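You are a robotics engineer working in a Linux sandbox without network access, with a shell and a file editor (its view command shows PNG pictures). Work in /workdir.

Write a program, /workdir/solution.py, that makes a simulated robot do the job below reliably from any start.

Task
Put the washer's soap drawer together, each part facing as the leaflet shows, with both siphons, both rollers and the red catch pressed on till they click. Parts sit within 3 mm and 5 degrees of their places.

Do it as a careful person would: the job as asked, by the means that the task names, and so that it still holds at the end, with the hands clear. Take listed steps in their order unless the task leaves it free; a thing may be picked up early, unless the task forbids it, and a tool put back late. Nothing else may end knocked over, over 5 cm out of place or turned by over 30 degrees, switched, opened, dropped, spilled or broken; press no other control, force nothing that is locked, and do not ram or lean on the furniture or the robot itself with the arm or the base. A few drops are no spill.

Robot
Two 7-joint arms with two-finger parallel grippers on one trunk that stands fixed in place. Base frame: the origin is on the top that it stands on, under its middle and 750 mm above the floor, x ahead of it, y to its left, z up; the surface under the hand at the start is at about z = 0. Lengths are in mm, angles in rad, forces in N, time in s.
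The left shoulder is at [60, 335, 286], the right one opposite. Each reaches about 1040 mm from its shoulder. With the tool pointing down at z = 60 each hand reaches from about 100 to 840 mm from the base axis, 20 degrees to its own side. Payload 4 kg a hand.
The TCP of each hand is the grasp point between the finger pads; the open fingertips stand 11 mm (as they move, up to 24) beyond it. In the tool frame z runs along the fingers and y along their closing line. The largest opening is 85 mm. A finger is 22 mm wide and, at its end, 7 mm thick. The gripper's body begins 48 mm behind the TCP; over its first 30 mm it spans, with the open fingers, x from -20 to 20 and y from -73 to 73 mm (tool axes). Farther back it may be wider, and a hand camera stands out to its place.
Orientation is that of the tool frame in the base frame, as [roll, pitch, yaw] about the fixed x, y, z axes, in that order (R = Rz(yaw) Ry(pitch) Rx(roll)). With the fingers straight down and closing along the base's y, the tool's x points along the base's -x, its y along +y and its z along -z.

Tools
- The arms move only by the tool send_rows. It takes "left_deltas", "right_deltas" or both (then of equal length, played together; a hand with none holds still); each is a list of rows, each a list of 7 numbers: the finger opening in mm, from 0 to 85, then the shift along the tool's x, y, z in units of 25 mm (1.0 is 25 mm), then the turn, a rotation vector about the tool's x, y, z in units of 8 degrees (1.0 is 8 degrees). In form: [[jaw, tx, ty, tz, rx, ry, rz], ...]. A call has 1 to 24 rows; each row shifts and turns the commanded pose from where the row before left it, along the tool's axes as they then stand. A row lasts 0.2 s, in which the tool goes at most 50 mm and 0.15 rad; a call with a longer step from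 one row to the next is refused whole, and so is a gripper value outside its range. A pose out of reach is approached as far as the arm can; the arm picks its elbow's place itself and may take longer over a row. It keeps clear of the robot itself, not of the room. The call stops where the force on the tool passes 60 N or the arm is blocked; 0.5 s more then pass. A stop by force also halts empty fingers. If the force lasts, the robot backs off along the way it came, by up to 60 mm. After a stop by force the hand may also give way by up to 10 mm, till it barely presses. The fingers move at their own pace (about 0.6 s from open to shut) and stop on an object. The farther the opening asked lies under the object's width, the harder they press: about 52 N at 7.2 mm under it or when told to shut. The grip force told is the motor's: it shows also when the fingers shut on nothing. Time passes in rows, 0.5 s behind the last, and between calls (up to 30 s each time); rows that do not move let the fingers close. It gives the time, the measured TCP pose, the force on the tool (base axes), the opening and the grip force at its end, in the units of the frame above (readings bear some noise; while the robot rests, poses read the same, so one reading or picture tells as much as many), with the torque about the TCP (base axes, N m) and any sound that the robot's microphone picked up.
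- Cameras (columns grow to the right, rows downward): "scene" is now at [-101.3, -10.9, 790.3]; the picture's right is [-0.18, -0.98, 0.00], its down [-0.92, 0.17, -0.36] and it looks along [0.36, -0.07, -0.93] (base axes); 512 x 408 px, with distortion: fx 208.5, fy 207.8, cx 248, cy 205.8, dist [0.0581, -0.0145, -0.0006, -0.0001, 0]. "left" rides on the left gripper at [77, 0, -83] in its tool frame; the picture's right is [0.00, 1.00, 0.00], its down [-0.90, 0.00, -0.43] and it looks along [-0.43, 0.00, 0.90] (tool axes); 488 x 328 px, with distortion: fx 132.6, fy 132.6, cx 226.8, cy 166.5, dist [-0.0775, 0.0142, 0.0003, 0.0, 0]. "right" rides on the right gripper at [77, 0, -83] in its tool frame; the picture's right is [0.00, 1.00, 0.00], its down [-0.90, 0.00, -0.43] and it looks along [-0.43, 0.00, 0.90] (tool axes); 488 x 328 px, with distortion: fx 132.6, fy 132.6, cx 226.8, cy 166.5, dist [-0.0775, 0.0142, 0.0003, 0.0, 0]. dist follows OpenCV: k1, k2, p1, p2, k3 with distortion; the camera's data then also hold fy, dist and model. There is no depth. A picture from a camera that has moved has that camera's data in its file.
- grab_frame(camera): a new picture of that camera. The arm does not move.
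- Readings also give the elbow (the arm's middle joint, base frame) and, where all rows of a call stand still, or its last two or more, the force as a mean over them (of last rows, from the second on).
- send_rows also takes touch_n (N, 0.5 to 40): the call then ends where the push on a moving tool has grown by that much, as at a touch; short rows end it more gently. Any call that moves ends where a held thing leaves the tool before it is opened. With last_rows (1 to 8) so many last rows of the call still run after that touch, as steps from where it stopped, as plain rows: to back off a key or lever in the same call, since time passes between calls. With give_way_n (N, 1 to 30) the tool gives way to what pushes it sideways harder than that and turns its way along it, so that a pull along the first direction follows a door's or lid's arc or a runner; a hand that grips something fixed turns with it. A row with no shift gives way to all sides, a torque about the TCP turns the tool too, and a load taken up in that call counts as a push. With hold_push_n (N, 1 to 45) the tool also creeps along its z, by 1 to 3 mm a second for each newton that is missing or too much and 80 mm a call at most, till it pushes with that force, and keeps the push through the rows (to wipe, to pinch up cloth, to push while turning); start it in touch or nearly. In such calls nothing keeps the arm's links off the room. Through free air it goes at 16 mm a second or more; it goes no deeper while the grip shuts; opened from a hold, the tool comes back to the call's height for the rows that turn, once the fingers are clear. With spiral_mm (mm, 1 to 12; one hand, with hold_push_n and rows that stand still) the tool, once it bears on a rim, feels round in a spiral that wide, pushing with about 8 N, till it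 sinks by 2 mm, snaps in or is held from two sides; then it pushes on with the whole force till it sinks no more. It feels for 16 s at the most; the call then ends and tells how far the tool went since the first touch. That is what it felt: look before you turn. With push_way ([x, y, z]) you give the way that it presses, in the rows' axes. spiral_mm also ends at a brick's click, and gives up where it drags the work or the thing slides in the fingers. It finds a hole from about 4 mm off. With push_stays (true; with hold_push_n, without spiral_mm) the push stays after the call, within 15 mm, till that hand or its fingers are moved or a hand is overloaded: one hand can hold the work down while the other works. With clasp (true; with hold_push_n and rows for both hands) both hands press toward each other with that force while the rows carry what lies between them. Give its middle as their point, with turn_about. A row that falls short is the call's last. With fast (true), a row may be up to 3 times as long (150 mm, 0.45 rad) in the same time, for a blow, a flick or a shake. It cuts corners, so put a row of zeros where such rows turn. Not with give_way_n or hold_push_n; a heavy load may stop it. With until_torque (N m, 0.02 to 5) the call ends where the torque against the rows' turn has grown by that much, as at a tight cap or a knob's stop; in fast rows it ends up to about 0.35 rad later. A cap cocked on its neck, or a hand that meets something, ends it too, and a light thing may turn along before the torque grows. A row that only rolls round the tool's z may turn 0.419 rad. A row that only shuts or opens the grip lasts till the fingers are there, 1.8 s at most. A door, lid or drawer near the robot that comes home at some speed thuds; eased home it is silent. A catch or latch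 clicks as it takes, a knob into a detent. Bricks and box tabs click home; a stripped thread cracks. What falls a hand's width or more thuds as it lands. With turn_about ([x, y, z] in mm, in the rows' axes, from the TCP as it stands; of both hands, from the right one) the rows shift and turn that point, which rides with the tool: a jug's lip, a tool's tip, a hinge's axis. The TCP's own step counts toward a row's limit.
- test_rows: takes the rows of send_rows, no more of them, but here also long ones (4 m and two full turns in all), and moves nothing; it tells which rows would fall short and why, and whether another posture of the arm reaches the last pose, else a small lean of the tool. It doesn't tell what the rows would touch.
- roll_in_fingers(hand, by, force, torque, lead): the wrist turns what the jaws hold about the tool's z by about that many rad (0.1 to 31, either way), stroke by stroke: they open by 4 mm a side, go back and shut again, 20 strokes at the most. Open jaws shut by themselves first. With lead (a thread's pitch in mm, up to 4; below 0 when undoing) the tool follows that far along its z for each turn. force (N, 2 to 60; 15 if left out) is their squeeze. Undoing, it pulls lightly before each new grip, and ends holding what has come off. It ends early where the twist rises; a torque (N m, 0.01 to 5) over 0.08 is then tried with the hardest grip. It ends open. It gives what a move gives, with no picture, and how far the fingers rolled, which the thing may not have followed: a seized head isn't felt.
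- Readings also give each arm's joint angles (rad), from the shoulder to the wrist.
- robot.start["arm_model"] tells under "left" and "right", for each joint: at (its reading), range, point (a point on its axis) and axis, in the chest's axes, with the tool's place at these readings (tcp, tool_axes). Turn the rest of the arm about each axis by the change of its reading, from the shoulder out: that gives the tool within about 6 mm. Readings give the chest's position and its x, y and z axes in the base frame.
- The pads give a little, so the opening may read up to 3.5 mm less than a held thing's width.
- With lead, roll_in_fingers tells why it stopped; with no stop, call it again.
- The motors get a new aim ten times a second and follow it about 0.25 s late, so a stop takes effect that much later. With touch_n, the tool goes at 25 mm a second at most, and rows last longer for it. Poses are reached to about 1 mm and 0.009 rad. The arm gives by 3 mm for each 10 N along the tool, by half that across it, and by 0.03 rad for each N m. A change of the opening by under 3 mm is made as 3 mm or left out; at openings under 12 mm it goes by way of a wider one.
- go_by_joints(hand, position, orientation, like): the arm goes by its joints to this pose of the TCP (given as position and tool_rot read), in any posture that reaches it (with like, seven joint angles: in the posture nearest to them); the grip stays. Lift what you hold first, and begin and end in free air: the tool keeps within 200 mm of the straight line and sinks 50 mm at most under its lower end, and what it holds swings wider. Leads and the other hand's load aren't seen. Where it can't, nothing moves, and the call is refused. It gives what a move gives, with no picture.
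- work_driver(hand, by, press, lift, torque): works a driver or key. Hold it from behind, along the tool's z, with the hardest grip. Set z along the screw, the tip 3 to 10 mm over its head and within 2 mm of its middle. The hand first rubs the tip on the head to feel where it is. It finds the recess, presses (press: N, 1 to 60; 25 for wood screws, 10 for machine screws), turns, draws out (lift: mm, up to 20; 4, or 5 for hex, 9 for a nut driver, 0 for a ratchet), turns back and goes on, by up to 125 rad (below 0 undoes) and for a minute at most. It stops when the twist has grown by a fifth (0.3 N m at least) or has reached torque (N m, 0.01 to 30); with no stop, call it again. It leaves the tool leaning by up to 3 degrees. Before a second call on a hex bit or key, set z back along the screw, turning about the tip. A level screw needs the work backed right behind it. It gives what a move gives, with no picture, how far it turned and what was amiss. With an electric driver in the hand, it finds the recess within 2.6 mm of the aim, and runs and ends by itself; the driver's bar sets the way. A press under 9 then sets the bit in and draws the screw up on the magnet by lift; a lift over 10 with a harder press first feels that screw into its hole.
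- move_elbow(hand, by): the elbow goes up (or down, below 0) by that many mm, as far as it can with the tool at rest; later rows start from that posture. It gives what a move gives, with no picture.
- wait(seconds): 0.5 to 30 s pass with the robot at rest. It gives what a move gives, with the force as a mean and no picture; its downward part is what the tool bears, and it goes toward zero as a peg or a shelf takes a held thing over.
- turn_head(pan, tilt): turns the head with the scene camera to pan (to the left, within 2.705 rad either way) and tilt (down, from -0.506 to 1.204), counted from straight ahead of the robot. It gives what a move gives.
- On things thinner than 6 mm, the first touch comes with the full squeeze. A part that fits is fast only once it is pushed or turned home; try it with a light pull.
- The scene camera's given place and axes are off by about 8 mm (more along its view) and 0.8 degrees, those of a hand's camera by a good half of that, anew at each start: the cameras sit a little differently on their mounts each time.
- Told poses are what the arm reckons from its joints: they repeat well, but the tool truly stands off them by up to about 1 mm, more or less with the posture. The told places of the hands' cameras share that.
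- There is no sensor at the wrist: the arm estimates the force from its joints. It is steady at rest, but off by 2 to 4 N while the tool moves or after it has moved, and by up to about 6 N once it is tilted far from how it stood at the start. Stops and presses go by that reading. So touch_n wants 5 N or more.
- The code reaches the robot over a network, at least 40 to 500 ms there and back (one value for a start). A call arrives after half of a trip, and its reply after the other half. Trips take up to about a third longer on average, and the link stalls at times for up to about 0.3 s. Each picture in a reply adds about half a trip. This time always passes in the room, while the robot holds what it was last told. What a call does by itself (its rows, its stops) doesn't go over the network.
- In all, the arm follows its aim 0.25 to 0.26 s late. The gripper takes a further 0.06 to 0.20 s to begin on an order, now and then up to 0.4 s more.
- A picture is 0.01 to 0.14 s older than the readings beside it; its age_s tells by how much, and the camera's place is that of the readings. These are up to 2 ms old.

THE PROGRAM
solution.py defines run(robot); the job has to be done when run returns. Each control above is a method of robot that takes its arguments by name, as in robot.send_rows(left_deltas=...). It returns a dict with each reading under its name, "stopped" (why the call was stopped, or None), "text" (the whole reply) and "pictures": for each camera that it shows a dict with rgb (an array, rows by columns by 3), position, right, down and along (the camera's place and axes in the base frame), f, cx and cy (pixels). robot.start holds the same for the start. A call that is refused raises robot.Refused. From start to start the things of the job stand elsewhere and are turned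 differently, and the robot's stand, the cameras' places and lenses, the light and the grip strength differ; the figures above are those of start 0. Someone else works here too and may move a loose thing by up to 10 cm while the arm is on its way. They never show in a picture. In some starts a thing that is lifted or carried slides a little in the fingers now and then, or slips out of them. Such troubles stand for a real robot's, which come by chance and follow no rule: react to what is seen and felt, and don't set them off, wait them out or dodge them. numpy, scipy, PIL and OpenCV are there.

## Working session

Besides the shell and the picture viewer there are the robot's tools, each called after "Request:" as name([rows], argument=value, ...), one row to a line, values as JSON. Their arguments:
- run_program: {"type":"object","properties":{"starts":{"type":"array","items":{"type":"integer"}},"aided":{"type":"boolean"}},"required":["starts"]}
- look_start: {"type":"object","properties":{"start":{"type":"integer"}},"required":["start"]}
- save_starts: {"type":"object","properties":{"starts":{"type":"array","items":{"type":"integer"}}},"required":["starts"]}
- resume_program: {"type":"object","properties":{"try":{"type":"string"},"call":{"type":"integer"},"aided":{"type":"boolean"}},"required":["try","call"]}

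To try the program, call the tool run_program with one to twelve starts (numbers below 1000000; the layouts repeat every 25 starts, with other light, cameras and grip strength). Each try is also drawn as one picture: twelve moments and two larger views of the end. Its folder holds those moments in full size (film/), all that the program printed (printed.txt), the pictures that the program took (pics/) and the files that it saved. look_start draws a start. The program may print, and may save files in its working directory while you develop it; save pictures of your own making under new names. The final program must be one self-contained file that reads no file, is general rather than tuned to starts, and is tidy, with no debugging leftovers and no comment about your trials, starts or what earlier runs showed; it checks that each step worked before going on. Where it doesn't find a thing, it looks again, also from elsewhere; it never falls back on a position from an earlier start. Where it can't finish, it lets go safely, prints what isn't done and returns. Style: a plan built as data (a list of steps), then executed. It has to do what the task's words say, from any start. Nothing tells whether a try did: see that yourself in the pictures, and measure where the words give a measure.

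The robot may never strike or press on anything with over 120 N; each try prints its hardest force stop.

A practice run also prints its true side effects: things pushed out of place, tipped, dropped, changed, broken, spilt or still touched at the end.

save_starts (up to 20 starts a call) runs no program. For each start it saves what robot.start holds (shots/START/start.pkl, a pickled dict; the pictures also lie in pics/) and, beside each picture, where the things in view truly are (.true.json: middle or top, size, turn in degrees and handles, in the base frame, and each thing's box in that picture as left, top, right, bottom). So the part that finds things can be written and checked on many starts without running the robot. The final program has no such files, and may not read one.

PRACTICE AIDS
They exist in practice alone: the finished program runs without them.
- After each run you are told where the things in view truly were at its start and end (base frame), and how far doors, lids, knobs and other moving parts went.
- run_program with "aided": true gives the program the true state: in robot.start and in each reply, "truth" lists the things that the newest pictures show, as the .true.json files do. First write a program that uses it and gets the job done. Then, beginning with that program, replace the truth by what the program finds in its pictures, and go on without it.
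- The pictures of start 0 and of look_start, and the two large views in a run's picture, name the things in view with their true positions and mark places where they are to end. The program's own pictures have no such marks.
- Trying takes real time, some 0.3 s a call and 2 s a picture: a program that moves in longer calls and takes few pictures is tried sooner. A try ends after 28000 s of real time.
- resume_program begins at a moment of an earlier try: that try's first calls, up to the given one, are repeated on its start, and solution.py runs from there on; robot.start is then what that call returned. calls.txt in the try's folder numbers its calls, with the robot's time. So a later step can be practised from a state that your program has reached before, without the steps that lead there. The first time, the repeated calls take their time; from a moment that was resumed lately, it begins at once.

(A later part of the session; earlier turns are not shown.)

```bash
cd /workdir && ls && wc -l s_*.py
```

```text
a.txt
all.py
b.txt
bak3
bak4
bak5
bak6
bak7
body0.pkl
body1.pkl
c1.py
c2.py
c3.py
c4.py
c5.py
c6.py
d1.py
d2.py
d3.py
d4.py
dbg.py
dev.py
e1.py
ed.py
f1.py
f1_far.pkl
f1_near.pkl
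f1a.txt
f1b.txt
f2.py
f3.py
f4.py
f5.py
f6.py
f7.pkl
f7.py
f8.py
fell.py
final_v1.py
fk.py
g1.py
g2.py
g3.py
he24.pkl
hook_common.py
hook_data.py
hook_toss.py
k1.py
k2.py
k3.py
lib0.py
log.txt
m_body.py
m_body2.py
m_body3.py
m_parts.py
m_trim.py
m_trim2.py
main.py
meas.py
mk.sh
mkf.sh
mkt.sh
o.png
ov.py
pics
runs
s_arm.py
s_bench.py
s_find.py
s_job.py
s_kin.py
s_parts.py
s_see.py
s_shape.py
shots
sm.py
solution.py
start0
t1.py
t2.py
t3.py
t4.py
t5.py
tab.py
tools.py
v
  170 s_arm.py
  289 s_bench.py
  304 s_find.py
  295 s_job.py
  142 s_kin.py
  126 s_parts.py
  302 s_see.py
  193 s_shape.py
 1821 total
```

```bash
cd /workdir && cat s_find.py
```

```text
# ---------------------------------------------------------------- finding things

SIDES = ((-120, 200, 0), (0, 200, 0), (120, 200, 0))
CLOSE_SIDES = ((-120, 165, 0), (0, 165, 0), (120, 165, 0))
CALIBRATION_SIDES = ((-120, 200, 0), (-40, 150, 50), (40, 220, -70), (120, 150, 0))
SWEEP = [np.array([x, y, 0.0]) for x, y in ((330, 0), (330, 300), (330, -300), (330, -560), (330, 540),
                                            (560, 330), (560, -400))]
STRAY = 130             # how far outside the work area a part is looked for
MOST_LOOKS = 30         # for any one thing


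class Missing(Trouble):
    """A thing can't be found anywhere on the table."""


def look(bench, arm, picture=None):
    """The view of a hand's camera from where it is."""
    picture = picture or arm.call(arm.robot.grab_frame, camera=arm.name)["pictures"][arm.name]
    own, other = list(zip(*balls_now(arm))), list(zip(*balls_now(bench.other(arm))))
    limbs = [(centre, radius + 8) for centre, radius in own[:LINK_BALLS] + other]
    return View(picture, arm.lens, arm.tool, arm.opening, limbs)


def camera_poses(arm, target, turn, height, aside):
    """Tool poses, the best first, that show the target from one side; turn 0 looks away from the shoulder."""
    outward = np.degrees(np.arctan2(*(target - arm.shoulder)[1::-1]))
    return np.array([flat(*target[:2], height + more, outward + 180 + turn + extra) @ POINTING_DOWN
                     @ frame((0.25 * (height + more + 60) - 77, -aside, 0))
                     for more in (0, 70) for extra in (0, 20, -20, 45, -45)])


def look_round(bench, target, sides=SIDES, arm=None):
    """Views of a place from several sides, each given as (turn, height, shift aside)."""
    def costs(arm):
        return [bench.strain(arm, tools)[1] + np.arange(len(tools)) / 2
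                for tools in (camera_poses(arm, target, *side) for side in sides)]

    arm = arm or min(bench.arms, key=lambda arm: np.min(costs(arm), 1).sum() + 30 * bool(arm.load)
                     + np.linalg.norm(target - arm.shoulder) / 100)
    views = []
    for side, cost in zip(sides, costs(arm)):
        if cost.min() < HOPELESS:
            with contextlib.suppress(Trouble):
                bench.travel(arm, camera_poses(arm, target, *side)[cost.argmin()])
                views.append(look(bench, arm))
    return views


def in_front(bench, thing, *ignoring):
    """What may hide the thing from a camera."""
    in_hands = [held for arm in bench.arms if arm.load is not thing for held in arm.held()]
    return bench.standing(thing, *bench.trays, *ignoring) + in_hands


def maps_for(bench, thing, views):
    """Each view with its evidence for the thing, blank on what is known to be something else.

    A part that has fallen may lie on top of others; then only those of a like colour are blanked.
    """
    ignoring = [] if thing.colour in ("grey", "slate", "paper") else [bench.body]
    if thing.upset:
        ignoring += [part for part in bench.parts.values()
                     if part.colour != thing.colour and not {part.colour, thing.colour} <= {"grey", "slate", "black"}]
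    others = in_front(bench, thing, *ignoring)
    if thing.kind is TRAYS:
        others += [(tray.shape, tray.pose) for tray in bench.trays if tray is not thing and tray.pose is not None]
    return [(view, *view.evidence(thing.colour, others)) for view in views]


def as_usual(thing, pose):
    """Whether a thing in this pose stands about as it usually does."""
    return lean_of(pose) < thing.kind.lean + 8 and foot_of(thing.shape, pose) < thing.kind.heights[1] + 4


def about_middle(thing, pose, turn):
    """The pose turned about the thing's middle, in the base's axes."""
    middle = frame(carry(pose, thing.shape.middle))
    return middle @ turn @ inv(middle) @ pose


def nearest_up(kind, pose):
    """Of the directions that point up when a thing rests, the one that does so most nearly in this pose."""
    ups = [(pose @ turned("z", turn))[:3, :3] @ rest[2, :3] for rest in kind.rests for turn in kind.alike]
    return max(ups, key=lambda up: up[2])


def levelled(bench, thing, pose):
    """The nearest pose in which the thing can rest."""
    kind = thing.kind
    if kind.lean < 1 or thing.upset:
        pose = about_middle(thing, pose, frame(turn=Rotation.align_vectors(UP, nearest_up(kind, pose))[0].as_matrix()))
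    low, high = kind.heights
    if (high == FLOOR or thing.upset) and all(tray.pose is not None for tray in bench.trays):
        middle = carry(pose, thing.shape.middle) * (1, 1, 0)
        low = high = FLOOR * any(base.pose is not None and base.shape.gap(carry(inv(base.pose), middle)) < 1
                                 for base in (*bench.trays, bench.body))
    foot = foot_of(thing.shape, pose)
    return raised(pose, np.clip(foot, low, high) - foot)


def refine(bench, thing, pose, views, windows):
    """Fits a resting thing to the pictures, from a pose near its own."""
    kind, pose = thing.kind, levelled(bench, thing, pose)
    usual = np.array([20, 20, 0.05 + np.ptp(kind.heights) ** 2 / 32, kind.lean, kind.lean, 20])
    spread, pivot = STANDING if thing.upset else usual, frame(carry(pose, thing.shape.middle))
    if not all(view.lens.mount.any() for view in views):
        spread = np.maximum(spread, MOUNT_SPREAD)
    pose, support = fit(thing.shape, pose, views, spread, windows, in_front(bench, thing), pivot)
    return levelled(bench, thing, pose), support


def propped(bench, thing, pose):
    """Whether a thing in this pose touches another one, well above the table."""
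    points = carry(pose, thing.shape.points)
    points = points[points[:, 2] > FLOOR + 4]
    return any(other.gap(carry(inv(place), points)).min(initial=99) < 4 for other, place in bench.standing(thing))


def best_fall(bench, thing, guesses, views, maps):
    """The best fit of a part that rests in one of its ways or is propped on something; guesses are (pose, odds)."""
    shape, others, fits = thing.shape, in_front(bench, thing), []
    for (guess, odds), windows in itertools.product(guesses, (NARROW, WIDE[1:])):
        fits.append((*refine(bench, thing, guess, views, windows), odds))
        pose, support = fit(shape, guess, views, FREE, windows, others)
        if propped(bench, thing, pose) and nearest_up(thing.kind, pose)[2] > 0.9 and foot_of(shape, pose) > -3:
            fits.append((pose, support, odds - 0.2))
    poses, supports, odds = (np.array(column) for column in zip(*fits))
    counts = np.array([sum(len(view.trace(shape, pose, others)[0]) for view in views) for pose in poses])
    best = (merit(shape, poses, maps) + 2 * (supports - 0.4) * counts / counts.max(initial=1) + odds).argmax()
    return poses[best], supports[best]


def convincing(thing, pose, support, maps, found_anew=False):
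    """Whether a fitted pose is borne out well enough; large things go by their edges alone, dull parts need more."""
    colour, lined, shown = (share[0] for share in agreement(thing.shape, pose[None], maps))
    if thing.kind in (BODIES, LEAFLETS):
        exact = thing.kind is BODIES and all(view.lens.mount.any() for view, *_ in maps)
        return support > (0.65 if exact else 0.35) and lined > (0.25 if thing.kind is BODIES else 0.33) * shown > 0.03
    dull = thing.colour in ("grey", "slate")
    least = 0.5 if not thing.upset or as_usual(thing, pose) else 0.73 if dull else 0.6
    tinted = colour > (0.56 if dull and found_anew else 0.3) * shown
    return shown > 0.15 and (support > least and tinted or support > 0.85 and colour > -0.1 * shown)


def faces(pose, place):
    """Whether a leaflet at this pose has the place in front of it."""
    aside, behind, _ = from_leaflet(pose, place)
    return abs(aside) < 180 and behind < -70


def likely_ground(bench, thing):
    """The points of the table on which a thing may be."""
    ground = TABLE
    if thing is bench.leaflet:
        return ground[np.abs(np.linalg.norm(ground - bench.body.pose[:3, 3], axis=1) - 310) < 120]
    if bench.leaflet.pose is not None:
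        x, y, _ = from_leaflet(bench.leaflet.pose, ground).T
        ground = ground[y < np.where(np.abs(x) < 210, 0, WALL_BEHIND_LEAFLET)]
    if thing.kind.holds and all(tray.pose is not None for tray in bench.trays):
        area = bench.work_area()
        ground = ground[[cv2.pointPolygonTest(area, (x, y), True) > -STRAY for x, y, _ in ground]]
    return ground


def fall_guesses(bench, thing, maps, ground):
    """The likeliest poses of a part that has fallen onto the table or the drawer."""
    layers = [((0, 12), ground, 3)]
    if bench.body.pose is not None:
        layers.append(((40, 60), TABLE[(np.abs(carry(inv(bench.body.pose), TABLE)) < (105, 105, 1)).all(1)], 2))
    return [pose for rest in thing.kind.rests for heights, under, count in layers
            for pose in search(thing.shape, maps, rest, heights, under, thing.kind.yaws, count)]


def locate(bench, thing, views):
    """Searches the views for a thing, and notes its pose if they show it."""
    kind, shape = thing.kind, thing.shape
    maps, ground = maps_for(bench, thing, views), likely_ground(bench, thing)
    poses = search(shape, maps, kind.rests[0], kind.heights, ground, kind.yaws, 5)
    if thing is bench.leaflet:
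        poses = [pose for pose in poses if faces(pose, bench.body.pose[:3, 3])]
    elif len(kind.alike) == 1:
        poses += [about_middle(thing, pose, turned("z", 180)) for pose in poses[:2]]
    if not poses:
        return
    if thing.upset:
        guesses = [(pose, 0) for pose in poses + fall_guesses(bench, thing, maps, ground)]
        if thing.pose is not None:
            guesses.append((thing.pose, 0.1))
        pose, support = best_fall(bench, thing, guesses, views, maps)
    else:
        fits = [refine(bench, thing, pose, views, WIDE[1:]) for pose in poses]
        merits = merit(shape, np.array([pose for pose, _ in fits]), maps) + [support for _, support in fits]
        pose, support = fits[merits.argmax()]
    if convincing(thing, pose, support, maps, found_anew=True):
        bench.note(thing, pose)
    elif thing.upset:
        bench.lose(thing)


def confirm(bench, thing, views):
    """Refines a thing's pose from views that show it; loses it if it isn't there. Tells whether it still is."""
    fits = [refine(bench, thing, thing.pose, views, windows) for windows in (NARROW, WIDE)]
    pose, support = max(fits, key=lambda fitted: fitted[1])
    if convincing(thing, pose, support, maps_for(bench, thing, views)):
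        bench.note(thing, pose)
    else:
        bench.lose(thing)
    return thing.pose is not None


def take_stock(bench, views):
    """Checks the loose things that the views should show, and searches for those that aren't known."""
    loose = [part for step, part in bench.parts.items()
             if step not in bench.seated and not part.upset and all(arm.load is not part for arm in bench.arms)]
    things = [bench.body]
    if all(arm.lens.mount.any() for arm in bench.arms):
        things += [*bench.trays, *sorted(loose, key=lambda part: -part.shape.radius)]
    for thing in things:
        if thing.pose is not None:
            points = carry(thing.pose, thing.shape.points)
            near = [view for view in views if np.linalg.norm(points.mean(0) - view.pose[:3, 3]) < 420]
            if sum(view.shows(points, in_front(bench, thing)).mean() for view in near) > 1.2:
                confirm(bench, thing, views)
    for thing in things:
        if thing.pose is None:
            locate(bench, thing, views)


def look_for(bench, thing, place, sides=SIDES):
    """Looks at one place for a thing, as long as there is hope of finding it."""
    thing.looks += 1
    if thing.looks > MOST_LOOKS:
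        raise Missing(f"the {thing.name} can't be made out")
    views = look_round(bench, place, sides)
    if views:
        take_stock(bench, views)
        if thing.upset:
            locate(bench, thing, views)


def seek(bench, thing):
    """Looks for a thing where it last was and all over the table, and then once more, in case it has fallen."""
    places = SWEEP
    if thing.last is not None:
        places = sorted([thing.last, *SWEEP], key=lambda place: np.linalg.norm(place - thing.last))
    for _ in range(2):
        for place in places:
            if thing.pose is None:
                look_for(bench, thing, place)
        if thing.pose is not None:
            return
        thing.upset = bool(thing.kind.pinches)
    raise Missing(f"the {thing.name} is nowhere to be seen")


def size_up(bench, part):
    """Looks closely at how a part lies that may have fallen, and whether that is as usual."""
    look_for(bench, part, carry(part.pose, part.shape.middle) * (1, 1, 0), CLOSE_SIDES)
    if part.pose is not None and as_usual(part, part.pose):
        part.upset = False
        part.pose = levelled(bench, part, part.pose)


def calibrate(bench, arm):
    """Learns how a hand's camera sits and sees, from views of the drawer body; gives those views."""
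    for _ in range(3):
        seek(bench, bench.body)
        views = look_round(bench, bench.body.pose[:3, 3], CALIBRATION_SIDES, arm)
        if len(views) > 1:
            pose, support = fit(BODY, bench.body.pose, views, STANDING, WIDEST, calibrate=True)
            if support > 0.78:
                bench.note(bench.body, levelled(bench, bench.body, pose))
                arm.lens.learn_table(views, bench.standing())
                return views
        arm.lens.mount = np.zeros(6)
        bench.lose(bench.body)
    raise Trouble(f"the {arm.name} camera doesn't make out the drawer body")


def find_landmarks(bench, views):
    """Searches the views for the drawer body and the leaflet near it; tells whether they show both."""
    for arm in bench.arms:
        arm.lens.learn_table([view for view in views if view.lens is arm.lens], [])
    locate(bench, bench.body, views)
    if bench.body.pose is not None:
        locate(bench, bench.leaflet, views)
    return bench.leaflet.pose is not None


def survey(bench, start):
    """Gets to know the table and the cameras."""
    views = [look(bench, arm, start["pictures"].get(arm.name)) for arm in bench.arms]
    lookouts = [(230, 0.3), (260, 0.8), (200, -0.2)]
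    while not find_landmarks(bench, views) and lookouts:
        reach, aside = lookouts.pop(0)
        for arm in bench.arms:
            views += look_round(bench, np.array([reach, aside * arm.shoulder[1], 0]), ((0, 310, 0),), arm)
    views += [view for arm in bench.arms for view in calibrate(bench, arm)]
    for thing in (bench.leaflet, *bench.trays):
        locate(bench, thing, views)
    close = [view for tray in bench.trays if tray.pose is not None for view in look_round(bench, tray.pose[:3, 3])]
    take_stock(bench, close + views[-8::2])
```

```bash
cd /workdir && cat s_see.py
```

```text
# ---------------------------------------------------------------- pictures and edge fitting

# Tint, coolness and brightness as they differ from the table's (see View.tones), and how much each varies.
COLOURS = {
    "table": ((0, 0, 0), (0.03, 0.12, 0.3)),
    "tray": ((-0.29, 0.17, -0.17), (0.06, 0.13, 0.35)),
    "grey": ((-0.055, 0.28, 0), (0.03, 0.11, 0.45)),
    "paper": ((-0.07, 0.17, 0.48), (0.03, 0.08, 0.18)),
    "slate": ((-0.07, 0.32, -0.3), (0.05, 0.12, 0.3)),
    "black": ((-0.07, 0.25, -1.15), (0.09, 0.16, 0.35)),
    "blue": ((-0.3, 0.85, -0.3), (0.13, 0.17, 0.4)),
    "yellow": ((-0.4, -0.8, -0.1), (0.15, 0.4, 0.4)),
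    "red": ((0.72, 0.07, -0.6), (0.22, 0.18, 0.4)),
    "green": ((-0.85, 0.2, -0.45), (0.22, 0.16, 0.35)),
}
GLARE = 240
BLURS = (5, 5, 5, 3, 3, 3, 3, 2, 2, 2)
TABLE = np.array([(x, y, 0.0) for x in range(20, 800, 6) for y in range(-720, 720, 6)])


class Lens:
    """What is learnt about one hand camera: how it sits on its mount, and how it shows the table."""

    def __init__(self):
        self.mount = np.zeros(6)
        self.table = np.zeros(3)

    def learn_table(self, views, others):
        """Takes the commonest warm tone in front of the robot as the table's."""
        ground = TABLE[(np.abs(TABLE - (300, 0, 0)) < (200, 550, 1)).all(1)]
        tones = np.concatenate([view.sample(view.tones, view.project(ground[view.shows(ground, others)])[:, None])[:, 0]
                                for view in views])
        self.table = np.percentile(tones, (85, 15, 50), axis=0).diagonal()
        for _ in range(5):
            self.table = np.median(tones[unlikeness(tones - self.table, "table") < 8], 0)


def unlikeness(tones, colour):
    middle, spread = COLOURS[colour]
    return (((tones - middle) / spread) ** 2).sum(-1)


class View:
    """One picture of a hand camera, with the hand's state and the balls that enclose the arms at that time."""

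    def __init__(self, picture, lens, tool, opening, limbs):
        self.rgb = np.asarray(picture["rgb"], np.float32)
        axes = np.stack([picture["right"], picture["down"], picture["along"]], 1)
        self.told = frame(picture["position"], Rotation.from_matrix(axes).as_matrix())
        self.focal = np.array([picture["f"], picture.get("fy", picture["f"])])
        self.centre = np.array([picture["cx"], picture["cy"]])
        self.dist = np.array(picture.get("dist", np.zeros(5)), float)
        self.lens, self.tool, self.opening, self.limbs = lens, tool, opening, limbs

    def tones(self):
        """Each pixel's tint (green to red), coolness (yellow to blue) and brightness, as logarithms."""
        mix = np.array([[1, -1.45, 0.45], [0, -1, 1], [1 / 3, 1 / 3, 1 / 3]], np.float32)
        return np.log(cv2.GaussianBlur(self.rgb, None, 0.8) + 6) @ mix.T

    def grain(self):
        """Each pixel's edge strength, times the cosine and the sine of twice the edge's direction."""
        image = np.sqrt(cv2.GaussianBlur(self.rgb, None, 0.9) + 10)
        dx, dy = cv2.Sobel(image, -1, 1, 0) / 8, cv2.Sobel(image, -1, 0, 1) / 8
        grain = np.stack([dot(dx, dx) - dot(dy, dy), 2 * dot(dx, dy)], -1)
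        return grain / (np.linalg.norm(grain, axis=2, keepdims=True) + 0.09)

    def rays(self):
        """The directions of every second pixel, in the camera's frame."""
        pixels = np.mgrid[:self.rgb.shape[0]:2, :self.rgb.shape[1]:2][::-1].reshape(2, -1).T
        plain = cv2.undistortPoints(((pixels - self.centre) / self.focal)[:, None], np.eye(3), self.dist)[:, 0]
        return unit(np.c_[plain, np.ones(len(plain))])

    @property
    def pose(self):
        return self.told @ nudge(self.lens.mount)

    def pixels(self, points):
        """Pixel places of points given in the camera's frame."""
        depth = np.maximum(points[..., 2], 1e-3)
        x, y = np.clip(points[..., 0] / depth, -3, 3), np.clip(points[..., 1] / depth, -3, 3)
        k1, k2, p1, p2, k3 = self.dist.tolist()
        r2 = x * x + y * y
        radial = 1 + r2 * (k1 + r2 * (k2 + r2 * k3))
        bent = np.stack([x * radial + 2 * p1 * x * y + p2 * (r2 + 2 * x * x),
                         y * radial + p1 * (r2 + 2 * y * y) + 2 * p2 * x * y], -1)
        return bent * self.focal.astype(bent.dtype) + self.centre.astype(bent.dtype)

    def project(self, points):
        return self.pixels(carry(inv(self.pose), points))

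    def hidden(self, points, others, grow=0.8):
        """Which points lie behind the robot or one of the other things."""
        eye = self.pose[:3, 3]
        rays, lengths = unit(points - eye), np.linalg.norm(points - eye, axis=1)

        def meets(centre, radius):
            along = rays @ (centre - eye)
            nearest = np.clip(along, 0, lengths)
            return ((centre - eye) ** 2).sum() - nearest * (2 * along - nearest) < radius ** 2

        hidden = np.zeros(len(points), bool)
        for centre, radius in self.limbs:
            hidden |= meets(centre, radius)
        for shape, pose in [(hand_shape(round(self.opening)), self.tool), *FIXTURES, *others]:
            near = ~hidden & meets(carry(pose, shape.middle), shape.radius + grow + 1)
            if near.any():
                hidden[near] = shape.hides(carry(inv(pose), points[near]), carry(inv(pose), eye), grow)
        return hidden

    def shows(self, points, others):
        seen = carry(inv(self.pose), points)
        pixels = self.pixels(seen)
        shown = (seen[:, 2] > 20) & ((pixels > 4) & (pixels < np.array(self.rgb.shape[1::-1]) - 5)).all(1)
        shown[shown] = ~self.hidden(points[shown], others)
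        return shown

    def evidence(self, colour, others):
        """Two maps, blank on the robot and the other things: the colour's likeness, and the grain by blur.

        The likeness is 1 where the colour shows, -1 on the table or a tray, and about 0 in glare.
        """
        eye, rays = self.pose[:3, 3], self.rays @ self.pose[:3, :3].T
        rows, columns, _ = self.rgb.shape
        clear = ~self.hidden(eye + rays * (eye[2] / np.maximum(-rays[:, 2], 0.1))[:, None], others, 2)
        clear = clear.reshape((rows + 1) // 2, -1).repeat(2, 0).repeat(2, 1)[:rows, :columns]
        tones = self.tones - self.lens.table
        ground = np.min([unlikeness(tones, name) for name in ("table", "tray") if name != colour], 0)
        likeness = np.clip((np.minimum(ground, 11) - unlikeness(tones, colour)) / 4, np.where(ground < 11, -1, -0.4), 1)
        likeness = np.where(self.rgb.max(2) > GLARE, np.maximum(likeness, 0.1), likeness)
        grains = {}
        for blur in set(BLURS):
            grain = cv2.GaussianBlur(self.grain * clear[..., None], None, blur) * (1 + blur ** 2 / 2) ** 0.5
            grains[blur] = grain / np.maximum(1, np.linalg.norm(grain, axis=2, keepdims=True))
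        return np.float32(likeness * clear), grains

    def trace(self, shape, pose, others=()):
        """The shape's visible edge points: camera-frame places, pixels, pixel normals, slopes and kinds.

        A slope tells how many pixels the edge moves outward as its point moves by 1 mm along each camera axis.
        """
        camera = self.pose
        points, along, outward, kinds = shape.outline((inv(pose) @ camera)[:3, 3], self.focal[0])
        to_camera = inv(camera) @ pose
        keep = self.shows(carry(pose, points), others) & (carry(pose, points)[:, 2] > -1.5)
        seen, turn = carry(to_camera, points[keep]), to_camera[:3, :3]
        pixels = self.pixels(seen)
        along, outward = along[keep] @ turn.T, outward[keep] @ turn.T
        across = unit(np.cross(seen, along))
        across *= np.where((across * outward).sum(1) < 0, -1, 1)[:, None]
        tangent = unit(self.pixels(seen + 0.1 * along) - pixels)
        normals = tangent[:, ::-1] * (1, -1)
        gain = ((self.pixels(seen + 0.1 * across) - pixels) * normals).sum(1) / 0.1
        return seen, pixels, normals * np.sign(gain)[:, None], across * np.abs(gain)[:, None], kinds[keep]

    def sample(self, image, pixels, mode=cv2.INTER_LINEAR):
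        return cv2.remap(image, pixels.astype(np.float32), None, mode) if pixels.size else np.zeros((0, 1, 3))

    def edges_near(self, pixels, normals, light_inside, window):
        """Offset (px, outward) and contrast of the likeliest edge within the window round each point."""
        step = 0.25 if window < 3 else 0.5
        lag = round(1 / step)
        offsets = np.arange(-window - 1, window + 1.01, step)
        line = pixels[:, None] + offsets[:, None] * normals[:, None]
        aside = (normals[:, ::-1] * (1, -1))[:, None]
        profile = sum(self.sample(self.rgb, line + k * aside, cv2.INTER_CUBIC) for k in (-1.2, 0, 1.2)) / 3
        change = profile[:, lag:] - profile[:, :-lag]
        offsets = offsets[:-lag] + 0.5
        size = np.sqrt((change ** 2).sum(2))
        peaks = (size[:, 1:-1] >= size[:, :-2]) & (size[:, 1:-1] > size[:, 2:])
        peaks &= ~light_inside[:, None] | (change[:, 1:-1].sum(2) < 0)
        contrast = size / np.sqrt(profile.mean((1, 2)) + 10)[:, None]
        merit = peaks * np.minimum(contrast[:, 1:-1], 4) * np.exp(-0.5 * (offsets[1:-1] / (0.6 * window)) ** 2)
        rows, best = np.arange(len(pixels)), merit.argmax(1) + 1
        before, top, after = (size[rows, best + k] for k in (-1, 0, 1))
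        fine = 0.5 * step * (before - after) / np.minimum(before - 2 * top + after, -1e-6)
        found = merit.max(1) > 0
        return np.where(found, offsets[best] + fine, 0), found * contrast[rows, best]


FREE = np.array([20.0, 20, 20, 20, 20, 20])
STANDING = np.array([20.0, 20, 0.05, 0.02, 0.02, 20])
MOUNT_SPREAD = np.array([5.0, 5, 5, 0.5, 0.5, 0.5])
NARROW = (3, 2, 1.5, 1.5)
WIDE = (8, 6, 5, 4, *NARROW)
WIDEST = (24, 20, 16, 14, 12, 10, 8, *WIDE)


def fit(shape, pose, views, spread, windows=NARROW, others=(), pivot=None, calibrate=False):
    """Moves a shape till its edges lie on those in the pictures; gives the pose and the share that matches.

    `spread` tells how far (mm, degrees) it may be off along and about the axes of `pivot`.
    With `calibrate`, the mount of the views' camera is fitted too.
    """
    pivot = pose @ frame(shape.middle) if pivot is None else pivot
    start, change, support = inv(pivot) @ pose, np.zeros(6), 0.0
    lens = views[0].lens
    spread = np.r_[spread, MOUNT_SPREAD if calibrate else np.full(6, 1e-4)]
    for window in windows:
        normal = np.diag(1 / spread ** 2)
        pull = -normal @ np.r_[change, lens.mount * calibrate]
        matched = count = 0
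        for view in views:
            seen, pixels, normals, slopes, kinds = view.trace(shape, pose, others)
            if len(seen) < 4:
                continue
            offsets, contrast = view.edges_near(pixels, normals, kinds > 1, window)
            weights = np.clip(contrast / 0.5 - 0.8, 0, 1) / (1 + (offsets / (0.3 * window)) ** 2)
            to_pivot = inv(pivot @ nudge(change)) @ view.pose
            local = slopes @ to_pivot[:3, :3].T
            rows = np.c_[local, np.radians(np.cross(carry(to_pivot, seen), local)),
                         -slopes, -np.radians(np.cross(seen, slopes))]
            normal += (rows * weights[:, None]).T @ rows
            pull += rows.T @ (weights * offsets)
            matched += ((contrast > 0.55) & (np.abs(offsets) < 0.8)).sum()
            count += len(seen)
        step = np.linalg.solve(normal, pull)
        change = change + step[:6]
        if calibrate:
            lens.mount = lens.mount + step[6:]
        pose, support = pivot @ nudge(change) @ start, matched / max(count, 12)
    return pose, support


def agreement(shape, poses, maps, blur=2, most=400):
    """Three shares for each pose: the colour fills the outline and ends there; edges run along it; it shows."""
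    chance = np.random.default_rng(0)
    points, normals = (np.float32(values) for values in shape.skin)
    pick = chance.permutation(len(points))[:most]
    points = np.r_[points[pick], 1.2 * points[pick] - 0.2 * np.float32(shape.middle)]
    normals, inside = np.tile(normals[pick], (2, 1)), np.arange(len(points)) < len(pick)
    edges = np.float32(shape.open_edges[chance.permutation(len(shape.open_edges))[:2 * most]])
    colour = shown = area = lined = length = 0
    for view, likeness, grains in maps:
        local = np.float32(inv(view.pose) @ poses)
        turn, shift = local[:, :3, :3].transpose(0, 2, 1), local[:, None, :3, 3]
        seen = points @ turn + shift
        shares = np.maximum(-dot(normals @ turn, seen), 0) / dot(seen, seen) ** 1.5
        values = view.sample(likeness, view.pixels(seen))
        colour += (shares * values) @ np.where(inside, 2, -1.44)
        shown += (shares * (values != 0)) @ inside
        area += shares @ inside
        seen = edges[:, :3] @ turn + shift
        pixels = view.pixels(seen)
        dx, dy = unit(view.pixels(seen + edges[:, 3:6] @ turn) - pixels).transpose(2, 0, 1)
        side, cap = (dot(faces @ turn, unit(seen)) for faces in (edges[:, 6:9], edges[:, 9:12]))
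        facing = np.where(edges[:, 9:12].any(1), np.minimum(side, cap) < 0, np.abs(side) < 0.2)
        shares = facing / dot(seen, seen) ** 0.5
        lined += dot(shares, dot(view.sample(grains[blur], pixels), np.stack([dy * dy - dx * dx, -2 * dx * dy], -1)))
        length += shares.sum(1)
    return np.minimum(colour, 1.5 * shown) / area, lined / length, shown / area


def merit(shape, poses, maps, blur=2, most=400):
    """One figure for each pose; the larger a thing is, the more its edges count against its colour."""
    colour, lined, _ = agreement(shape, poses, maps, blur, most)
    return colour + (0.7 + shape.radius / 50) * lined


def placed(shape, rest, states):
    """Poses for rows of x and y of the shape's middle, the height of its foot and its yaw."""
    poses = np.tile(np.eye(4), (len(states), 1, 1))
    poses[:, :3, :3] = Rotation.from_euler("z", states[:, 3], degrees=True).as_matrix()
    poses[:, :3, 3] = states[:, :3]
    return poses @ frame(-np.r_[carry(rest, shape.middle)[:2], foot_of(shape, rest)]) @ rest


def search(shape, maps, rest, heights, ground, yaws, count):
    """The likeliest few poses of a shape that rests above the ground points, with its foot within the heights."""
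    chance = np.random.default_rng(0)
    above = ground + (0, 0, np.mean(heights) + np.ptp(carry(rest, shape.points)[:, 2]) / 2)
    votes = sum(view.sample(likeness, view.project(above)[:, None])[:, 0] for view, likeness, _ in maps)
    votes = np.maximum(votes / votes.max(initial=0.1), 0).astype(float) ** 2 + 0.002
    spots = chance.choice(ground[:, :2], 1200 * count, p=votes / votes.sum())
    states = np.c_[spots, chance.uniform(*heights, len(spots)), chance.uniform(*yaws, len(spots))]
    scores = merit(shape, placed(shape, rest, states), maps, BLURS[0], 50)
    states = distinct(states[np.argsort(-scores)], shape.radius / 5, 15 * count)
    scales = (20 + shape.radius / 3, 20 + shape.radius / 3, 12, 50)
    for stride, blur in zip(np.geomspace(0.25, 0.03, len(BLURS)), BLURS):
        steps = chance.normal(size=(len(states), 14, 4)) * stride * scales
        steps[:, 0] = 0
        tries = states[:, None] + steps
        tries[..., 2] = np.clip(tries[..., 2], *heights)
        tries[..., 3] = yaws[0] + (tries[..., 3] - yaws[0]) % np.ptp(yaws)
        scores = merit(shape, placed(shape, rest, tries.reshape(-1, 4)), maps, blur, 150).reshape(len(states), -1)
        states = tries[np.arange(len(states)), scores.argmax(1)][np.argsort(-scores.max(1))]
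        states = distinct(states, shape.radius / 8, max(2 * count, int(0.8 * len(states))))
    return list(placed(shape, rest, states[:count]))


def distinct(states, distance, count):
    """The first so many states that differ from those before them."""
    keys = np.c_[states[:, :2] / distance, np.cos(np.radians(states[:, 3])) * 3, np.sin(np.radians(states[:, 3])) * 3]
    kept, free = [], np.ones(len(states), bool)
    while free.any() and len(kept) < count:
        kept.append(free.argmax())
        free &= np.linalg.norm(keys - keys[kept[-1]], axis=1) > 1
    return states[kept]
```

```bash
cd /workdir && cat s_job.py
```

```text
# ---------------------------------------------------------------- handling the parts

LOOK_HEIGHT = 135
SLIDE = 9.5             # how far a part may have slid down between the pads
SEATED = np.array([0.7, 0.7, 0.7, 0.5, 0.5, 0.5])
ATTEMPTS = 8


def backed(tool, distance):
    """The tool's pose drawn upward, square to its closing line."""
    return frame(distance * unit(UP - tool[2, 1] * tool[:3, 1])) @ tool


def rise(arm):
    """Draws the hand out of whatever it is in, and up to the carrying height."""
    if arm.tool[2, 3] < CARRY_HEIGHT - 10:
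        arm.glide(backed(arm.tool, 20), 8)
        arm.glide(overhead(arm.tool))


def check_load(bench, arm):
    """Makes sure that the part is still between the fingers."""
    if not -2.6 < arm.opening - arm.width < 1.3:
        part = arm.load
        let_go(arm, arm.tool @ inv(arm.grasp))
        bench.lose(part, upset=True)
        raise Trouble("it isn't in the fingers")


def let_go(arm, pose):
    """Opens the fingers round a part that is now at the pose."""
    arm.grip(min(85, arm.width + 9))
    arm.load.pose, arm.load = pose, None


def overlap(part, grasp):
    """How far the fingertips go down past the part's top."""
    return carry(part.pose, part.shape.points)[:, 2].max() - foot_of(hand_shape(round(grasp.width)), grasp.tool)


def hover(bench, part, grasp, tool):
    """Brings the opened fingers down to just above the part."""
    if grasp.arm.glide(backed(tool, overlap(part, grasp) + 6), touch_n=10):
        bench.lose(part, upset=True)
        raise Trouble("something is in the way above it")


def sight(bench, part, grasp):
    """Comes down on a standing part by way of views from both sides and from close by; gives the tool's pose on it."""
    arm, tool, planned = grasp.arm, grasp.tool, part.pose
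    above = raised(tool, max(LOOK_HEIGHT - tool[2, 3], overlap(part, grasp) + 25))
    asides = []
    for side in (1, -1):
        options = np.array([frame(side * shift * unit(tool[:3, 1] * (1, 1, 0))) @ above for shift in (75, 40, 15)])
        asides.append(options[(bench.strain(arm, options)[1] + (0, 4, 12)).argmin()])
    bench.travel(arm, asides[0], [asides[1], tool])
    views = [look(bench, arm)]
    arm.jaw = grasp.opening + 5
    arm.glide(asides[1], 40)
    views.append(look(bench, arm))
    if not confirm(bench, part, views):
        raise Trouble("it isn't where it was seen")
    if np.abs(apart(planned, part.pose)[:5]).max() > 9:
        raise Trouble("it lies otherwise than it seemed")
    arm.jaw = grasp.opening
    arm.glide(above, 40)
    hover(bench, part, grasp, part.pose @ inv(planned) @ tool)
    if not confirm(bench, part, [*views, look(bench, arm)]):
        raise Trouble("it isn't where it was seen")
    return part.pose @ inv(planned) @ tool


def take(bench, part, grasp):
    """Picks a part up."""
    arm, tool, inner = grasp.arm, grasp.tool, inv(part.pose) @ grasp.tool
    if part.upset:
        bench.travel(arm, overhead(tool), [tool])
        arm.grip(grasp.opening)
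        hover(bench, part, grasp, tool)
    else:
        tool = sight(bench, part, grasp)
    if arm.glide(tool, 10, touch_n=8) and np.linalg.norm(apart(arm.tool, tool)[:3]) > 2.5:
        bench.lose(part, upset=True)
        raise Trouble("the fingers don't get round it")
    arm.settle(tool, 0.7)
    arm.grip(0)
    arm.load, arm.width, arm.grasp = part, grasp.width, inner @ nudge(apart(tool, arm.tool) * (1, 0, 1, 0, 1, 0))
    check_load(bench, arm)
    rise(arm)
    check_load(bench, arm)


def set_down(bench, arm, tool):
    """Lowers the held part onto the table, with the tool at that pose, and lets go."""
    bench.travel(arm, overhead(tool), [tool])
    check_load(bench, arm)
    arm.glide(raised(tool, SLIDE + 6), touch_n=10)
    arm.glide(raised(tool, -4), 5, touch_n=6)
    let_go(arm, tool @ inv(arm.grasp))
    rise(arm)


def put_aside(bench, arm):
    """Sets the held part down on whichever free spot is easiest."""
    part, grasp = arm.load, Grasp(0, arm, arm.width, arm.width + 9, None, arm.grasp)
    rest = levelled(bench, part, arm.tool @ inv(arm.grasp)) if part.upset else frame()
    for _, _, tool in bench.change_over(part, rest, [grasp], [grasp]):
        set_down(bench, arm, tool)


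def fetch(bench, step):
    """Gets a part into a hand that can bring it to its seat, by way of the table if need be; gives that arm."""
    part = bench.parts[step]
    for _ in range(5):
        seek(bench, part)
        if part.upset:
            size_up(bench, part)
        if part.pose is None:
            continue
        way = None if part.upset else bench.best_carry(step)
        if way is None:
            part.upset = True
            way = bench.best_turn(step)
        if way is None:
            raise Trouble("no hand can take it as it lies")
        _, grasp, stopover = way
        take(bench, part, grasp)
        if stopover is None:
            return grasp.arm
        set_down(bench, grasp.arm, stopover)
    raise Trouble("no grasp suits its seat")


def approach(step, height):
    """A shift in the drawer's frame to that height above the seat; a plate comes down partly over a wall."""
    return frame((5 * np.sign(step.corner[0]) if step.corner else 0, 0, height))


def cornered(step, outward, height, lean):
    """A shift in the drawer's frame that dips a plate's leading corner and moves it toward its two walls."""
    sx, sy, _ = np.sign(step.corner)
    corner = np.add(step.seat, step.corner)
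    dipped = nudge(lean * np.array([0, 0, 0, -4 * sy, 7 * sx, 0]))
    return frame(corner + (sx * outward, sy * outward, height)) @ dipped @ frame(-corner)


def wedge_in(arm, step, seated):
    """Feels how high a plate is in the fingers, dips its leading corner between the walls and lays it down.

    `seated` gives the tool's pose for a shift of the part from its seat, in the drawer's frame.
    """
    entry = step.kind.entry
    arm.glide(seated(approach(step, entry - 5)), 5, touch_n=10)
    arm.grasp = raised(arm.grasp, np.clip(arm.tool[2, 3] - seated()[2, 3] - entry, -2, SLIDE))
    arm.glide(seated(approach(step, entry + 4)))
    arm.settle(seated(cornered(step, -2.5, entry + 3, 1)))
    for stage in ((-2.5, 4.5, 1), (2.5, 4.5, 1), (2, 2, 0.4), (1.5, -3, 0)):
        if arm.glide(seated(cornered(step, *stage)), 5, touch_n=7):
            break


def lower_in(arm, step, seated):
    """Lowers a part straight into its seat, and feels round for the way in if it lands on a rim."""
    arm.settle(seated(approach(step, step.kind.entry + SLIDE)))
    arm.glide(seated(approach(step, -3)), 5, touch_n=7)
    if arm.tool[2, 3] - seated()[2, 3] > SLIDE:
        arm.bear_down(10, spiral_mm=2.5)


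def insert(bench, step, arm):
    """Brings the held part down into its seat, and lets go only once it is there."""
    kind = step.kind
    _, tool = bench.best_stance(arm, kind, bench.seat(step), arm.grasp, arm.width, bench.standing())
    if tool is None:
        raise Blocked(arm, "it can't reach the seat with this grasp")
    home = inv(bench.body.pose) @ tool @ inv(arm.grasp)

    def seated(shift=frame()):
        return bench.body.pose @ shift @ home @ arm.grasp

    bench.travel(arm, overhead(tool), [tool])
    for above in (kind.entry + SLIDE + 7, kind.entry + SLIDE):
        check_load(bench, arm)
        if not confirm(bench, bench.body, [look(bench, arm)]):
            raise Trouble("the drawer body isn't where it was seen")
        if arm.glide(seated(approach(step, above)), touch_n=10):
            raise Trouble("something is in the way of its seat")
    arm.clicked = False
    (wedge_in if step.corner else lower_in)(arm, step, seated)
    check_load(bench, arm)
    if arm.tool[2, 3] - seated()[2, 3] > (2.8 if step.corner else SLIDE) and not arm.clicked:
        raise Trouble("it doesn't go in")
    if kind.clicks:
        arm.bear_down(min(40, 0.8 * arm.read("grip_force")))
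    let_go(arm, bench.seat(step))
    bench.seated.append(step)
    arm.glide(raised(arm.tool, 30), 10)


def press(bench, step, arm):
    """Presses a part with the shut fingertips till it clicks."""
    top = carry(bench.seat(step), step.shape.points[:, 2].max() * UP)
    edge = np.array([11 * np.clip(-arm.tool[2, 0] / 0.08, -1, 1), 0, tip_reach(0)])
    tool = frame(top - arm.tool[:3, :3] @ edge, arm.tool[:3, :3])
    arm.grip(0)
    arm.glide(raised(tool, 8))
    arm.glide(raised(tool, -3), 5, touch_n=7)
    arm.bear_down(55)
    arm.glide(raised(tool, 30), 10)


def looks_seated(bench, step, views):
    """Whether the views show the part in its seat, as far as they show the seat."""
    seat, others = bench.seat(step), in_front(bench, bench.parts[step])
    shown, whole = (sum(len(view.trace(step.shape, seat, hiding)[0]) for view in views) for hiding in (others, ()))
    return shown <= 0.25 * whole or fit(step.shape, seat, views, SEATED, (1.5, 1.5), others)[1] > 0.5


def check_seats(bench, steps, views=()):
    """Looks whether parts are in their seats, from other sides if in doubt; those that aren't are lost."""
    for _ in range(2):
        seek(bench, bench.body)
        views = views or look_round(bench, bench.body.pose[:3, 3])
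        if views and confirm(bench, bench.body, views):
            steps = [step for step in steps if not looks_seated(bench, step, views)]
            if not steps:
                return
        views = ()
    for step in steps if bench.body.pose is not None else ():
        bench.seated.remove(step)
        bench.lose(bench.parts[step], upset=True)


def fit_part(bench, step):
    """One go at a step, from wherever things stand."""
    seek(bench, bench.body)
    arm = next((arm for arm in bench.arms if arm.load), None) or fetch(bench, step)
    insert(bench, step, arm)
    for _ in range(2):
        if step.kind.clicks and not arm.clicked:
            press(bench, step, arm)
    views = [look(bench, arm)]
    if step.kind.clicks and not arm.clicked:
        bench.unclicked.append(step)
    rise(arm)
    check_seats(bench, [step], [*views, look(bench, arm)])
    if step not in bench.seated:
        raise Trouble("it isn't seen in its seat")


def back_off(bench, empty_hands):
    """Lifts the hands clear, and sets down what they still hold if asked to, or if it isn't held for its seat."""
    for arm in bench.arms:
        with contextlib.suppress(Trouble):
            if arm.load:
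                check_load(bench, arm)
        with contextlib.suppress(Trouble):
            rise(arm)
            if arm.load and (empty_hands or arm.load.upset):
                put_aside(bench, arm)


def carry_out(bench, step):
    """Tries a step till it is done, with a fresh grasp after every second failure."""
    for attempt in range(ATTEMPTS):
        if step in bench.seated or step.over not in (None, *(done.name for done in bench.seated)):
            return
        try:
            fit_part(bench, step)
        except Trouble as trouble:
            print(f"{step.name}: {trouble}")
            if isinstance(trouble, Blocked):
                bench.setbacks[trouble.arm, bench.parts[step]] += 1
            back_off(bench, empty_hands=attempt % 2 or isinstance(trouble, (Missing, Blocked)))
            if isinstance(trouble, Missing):
                return


def run(robot):
    bench = Bench(robot)
    try:
        survey(bench, robot.start)
        for _ in range(2):
            for step in PLAN:
                carry_out(bench, step)
            check_seats(bench, list(bench.seated))
            if len(bench.seated) == len(PLAN):
                break
    except Trouble as trouble:
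        print(trouble)
    back_off(bench, empty_hands=True)
    undone = [step.name for step in PLAN if step not in bench.seated or step in bench.unclicked]
    print("not done: " + ", ".join(undone) if undone else "done")
```

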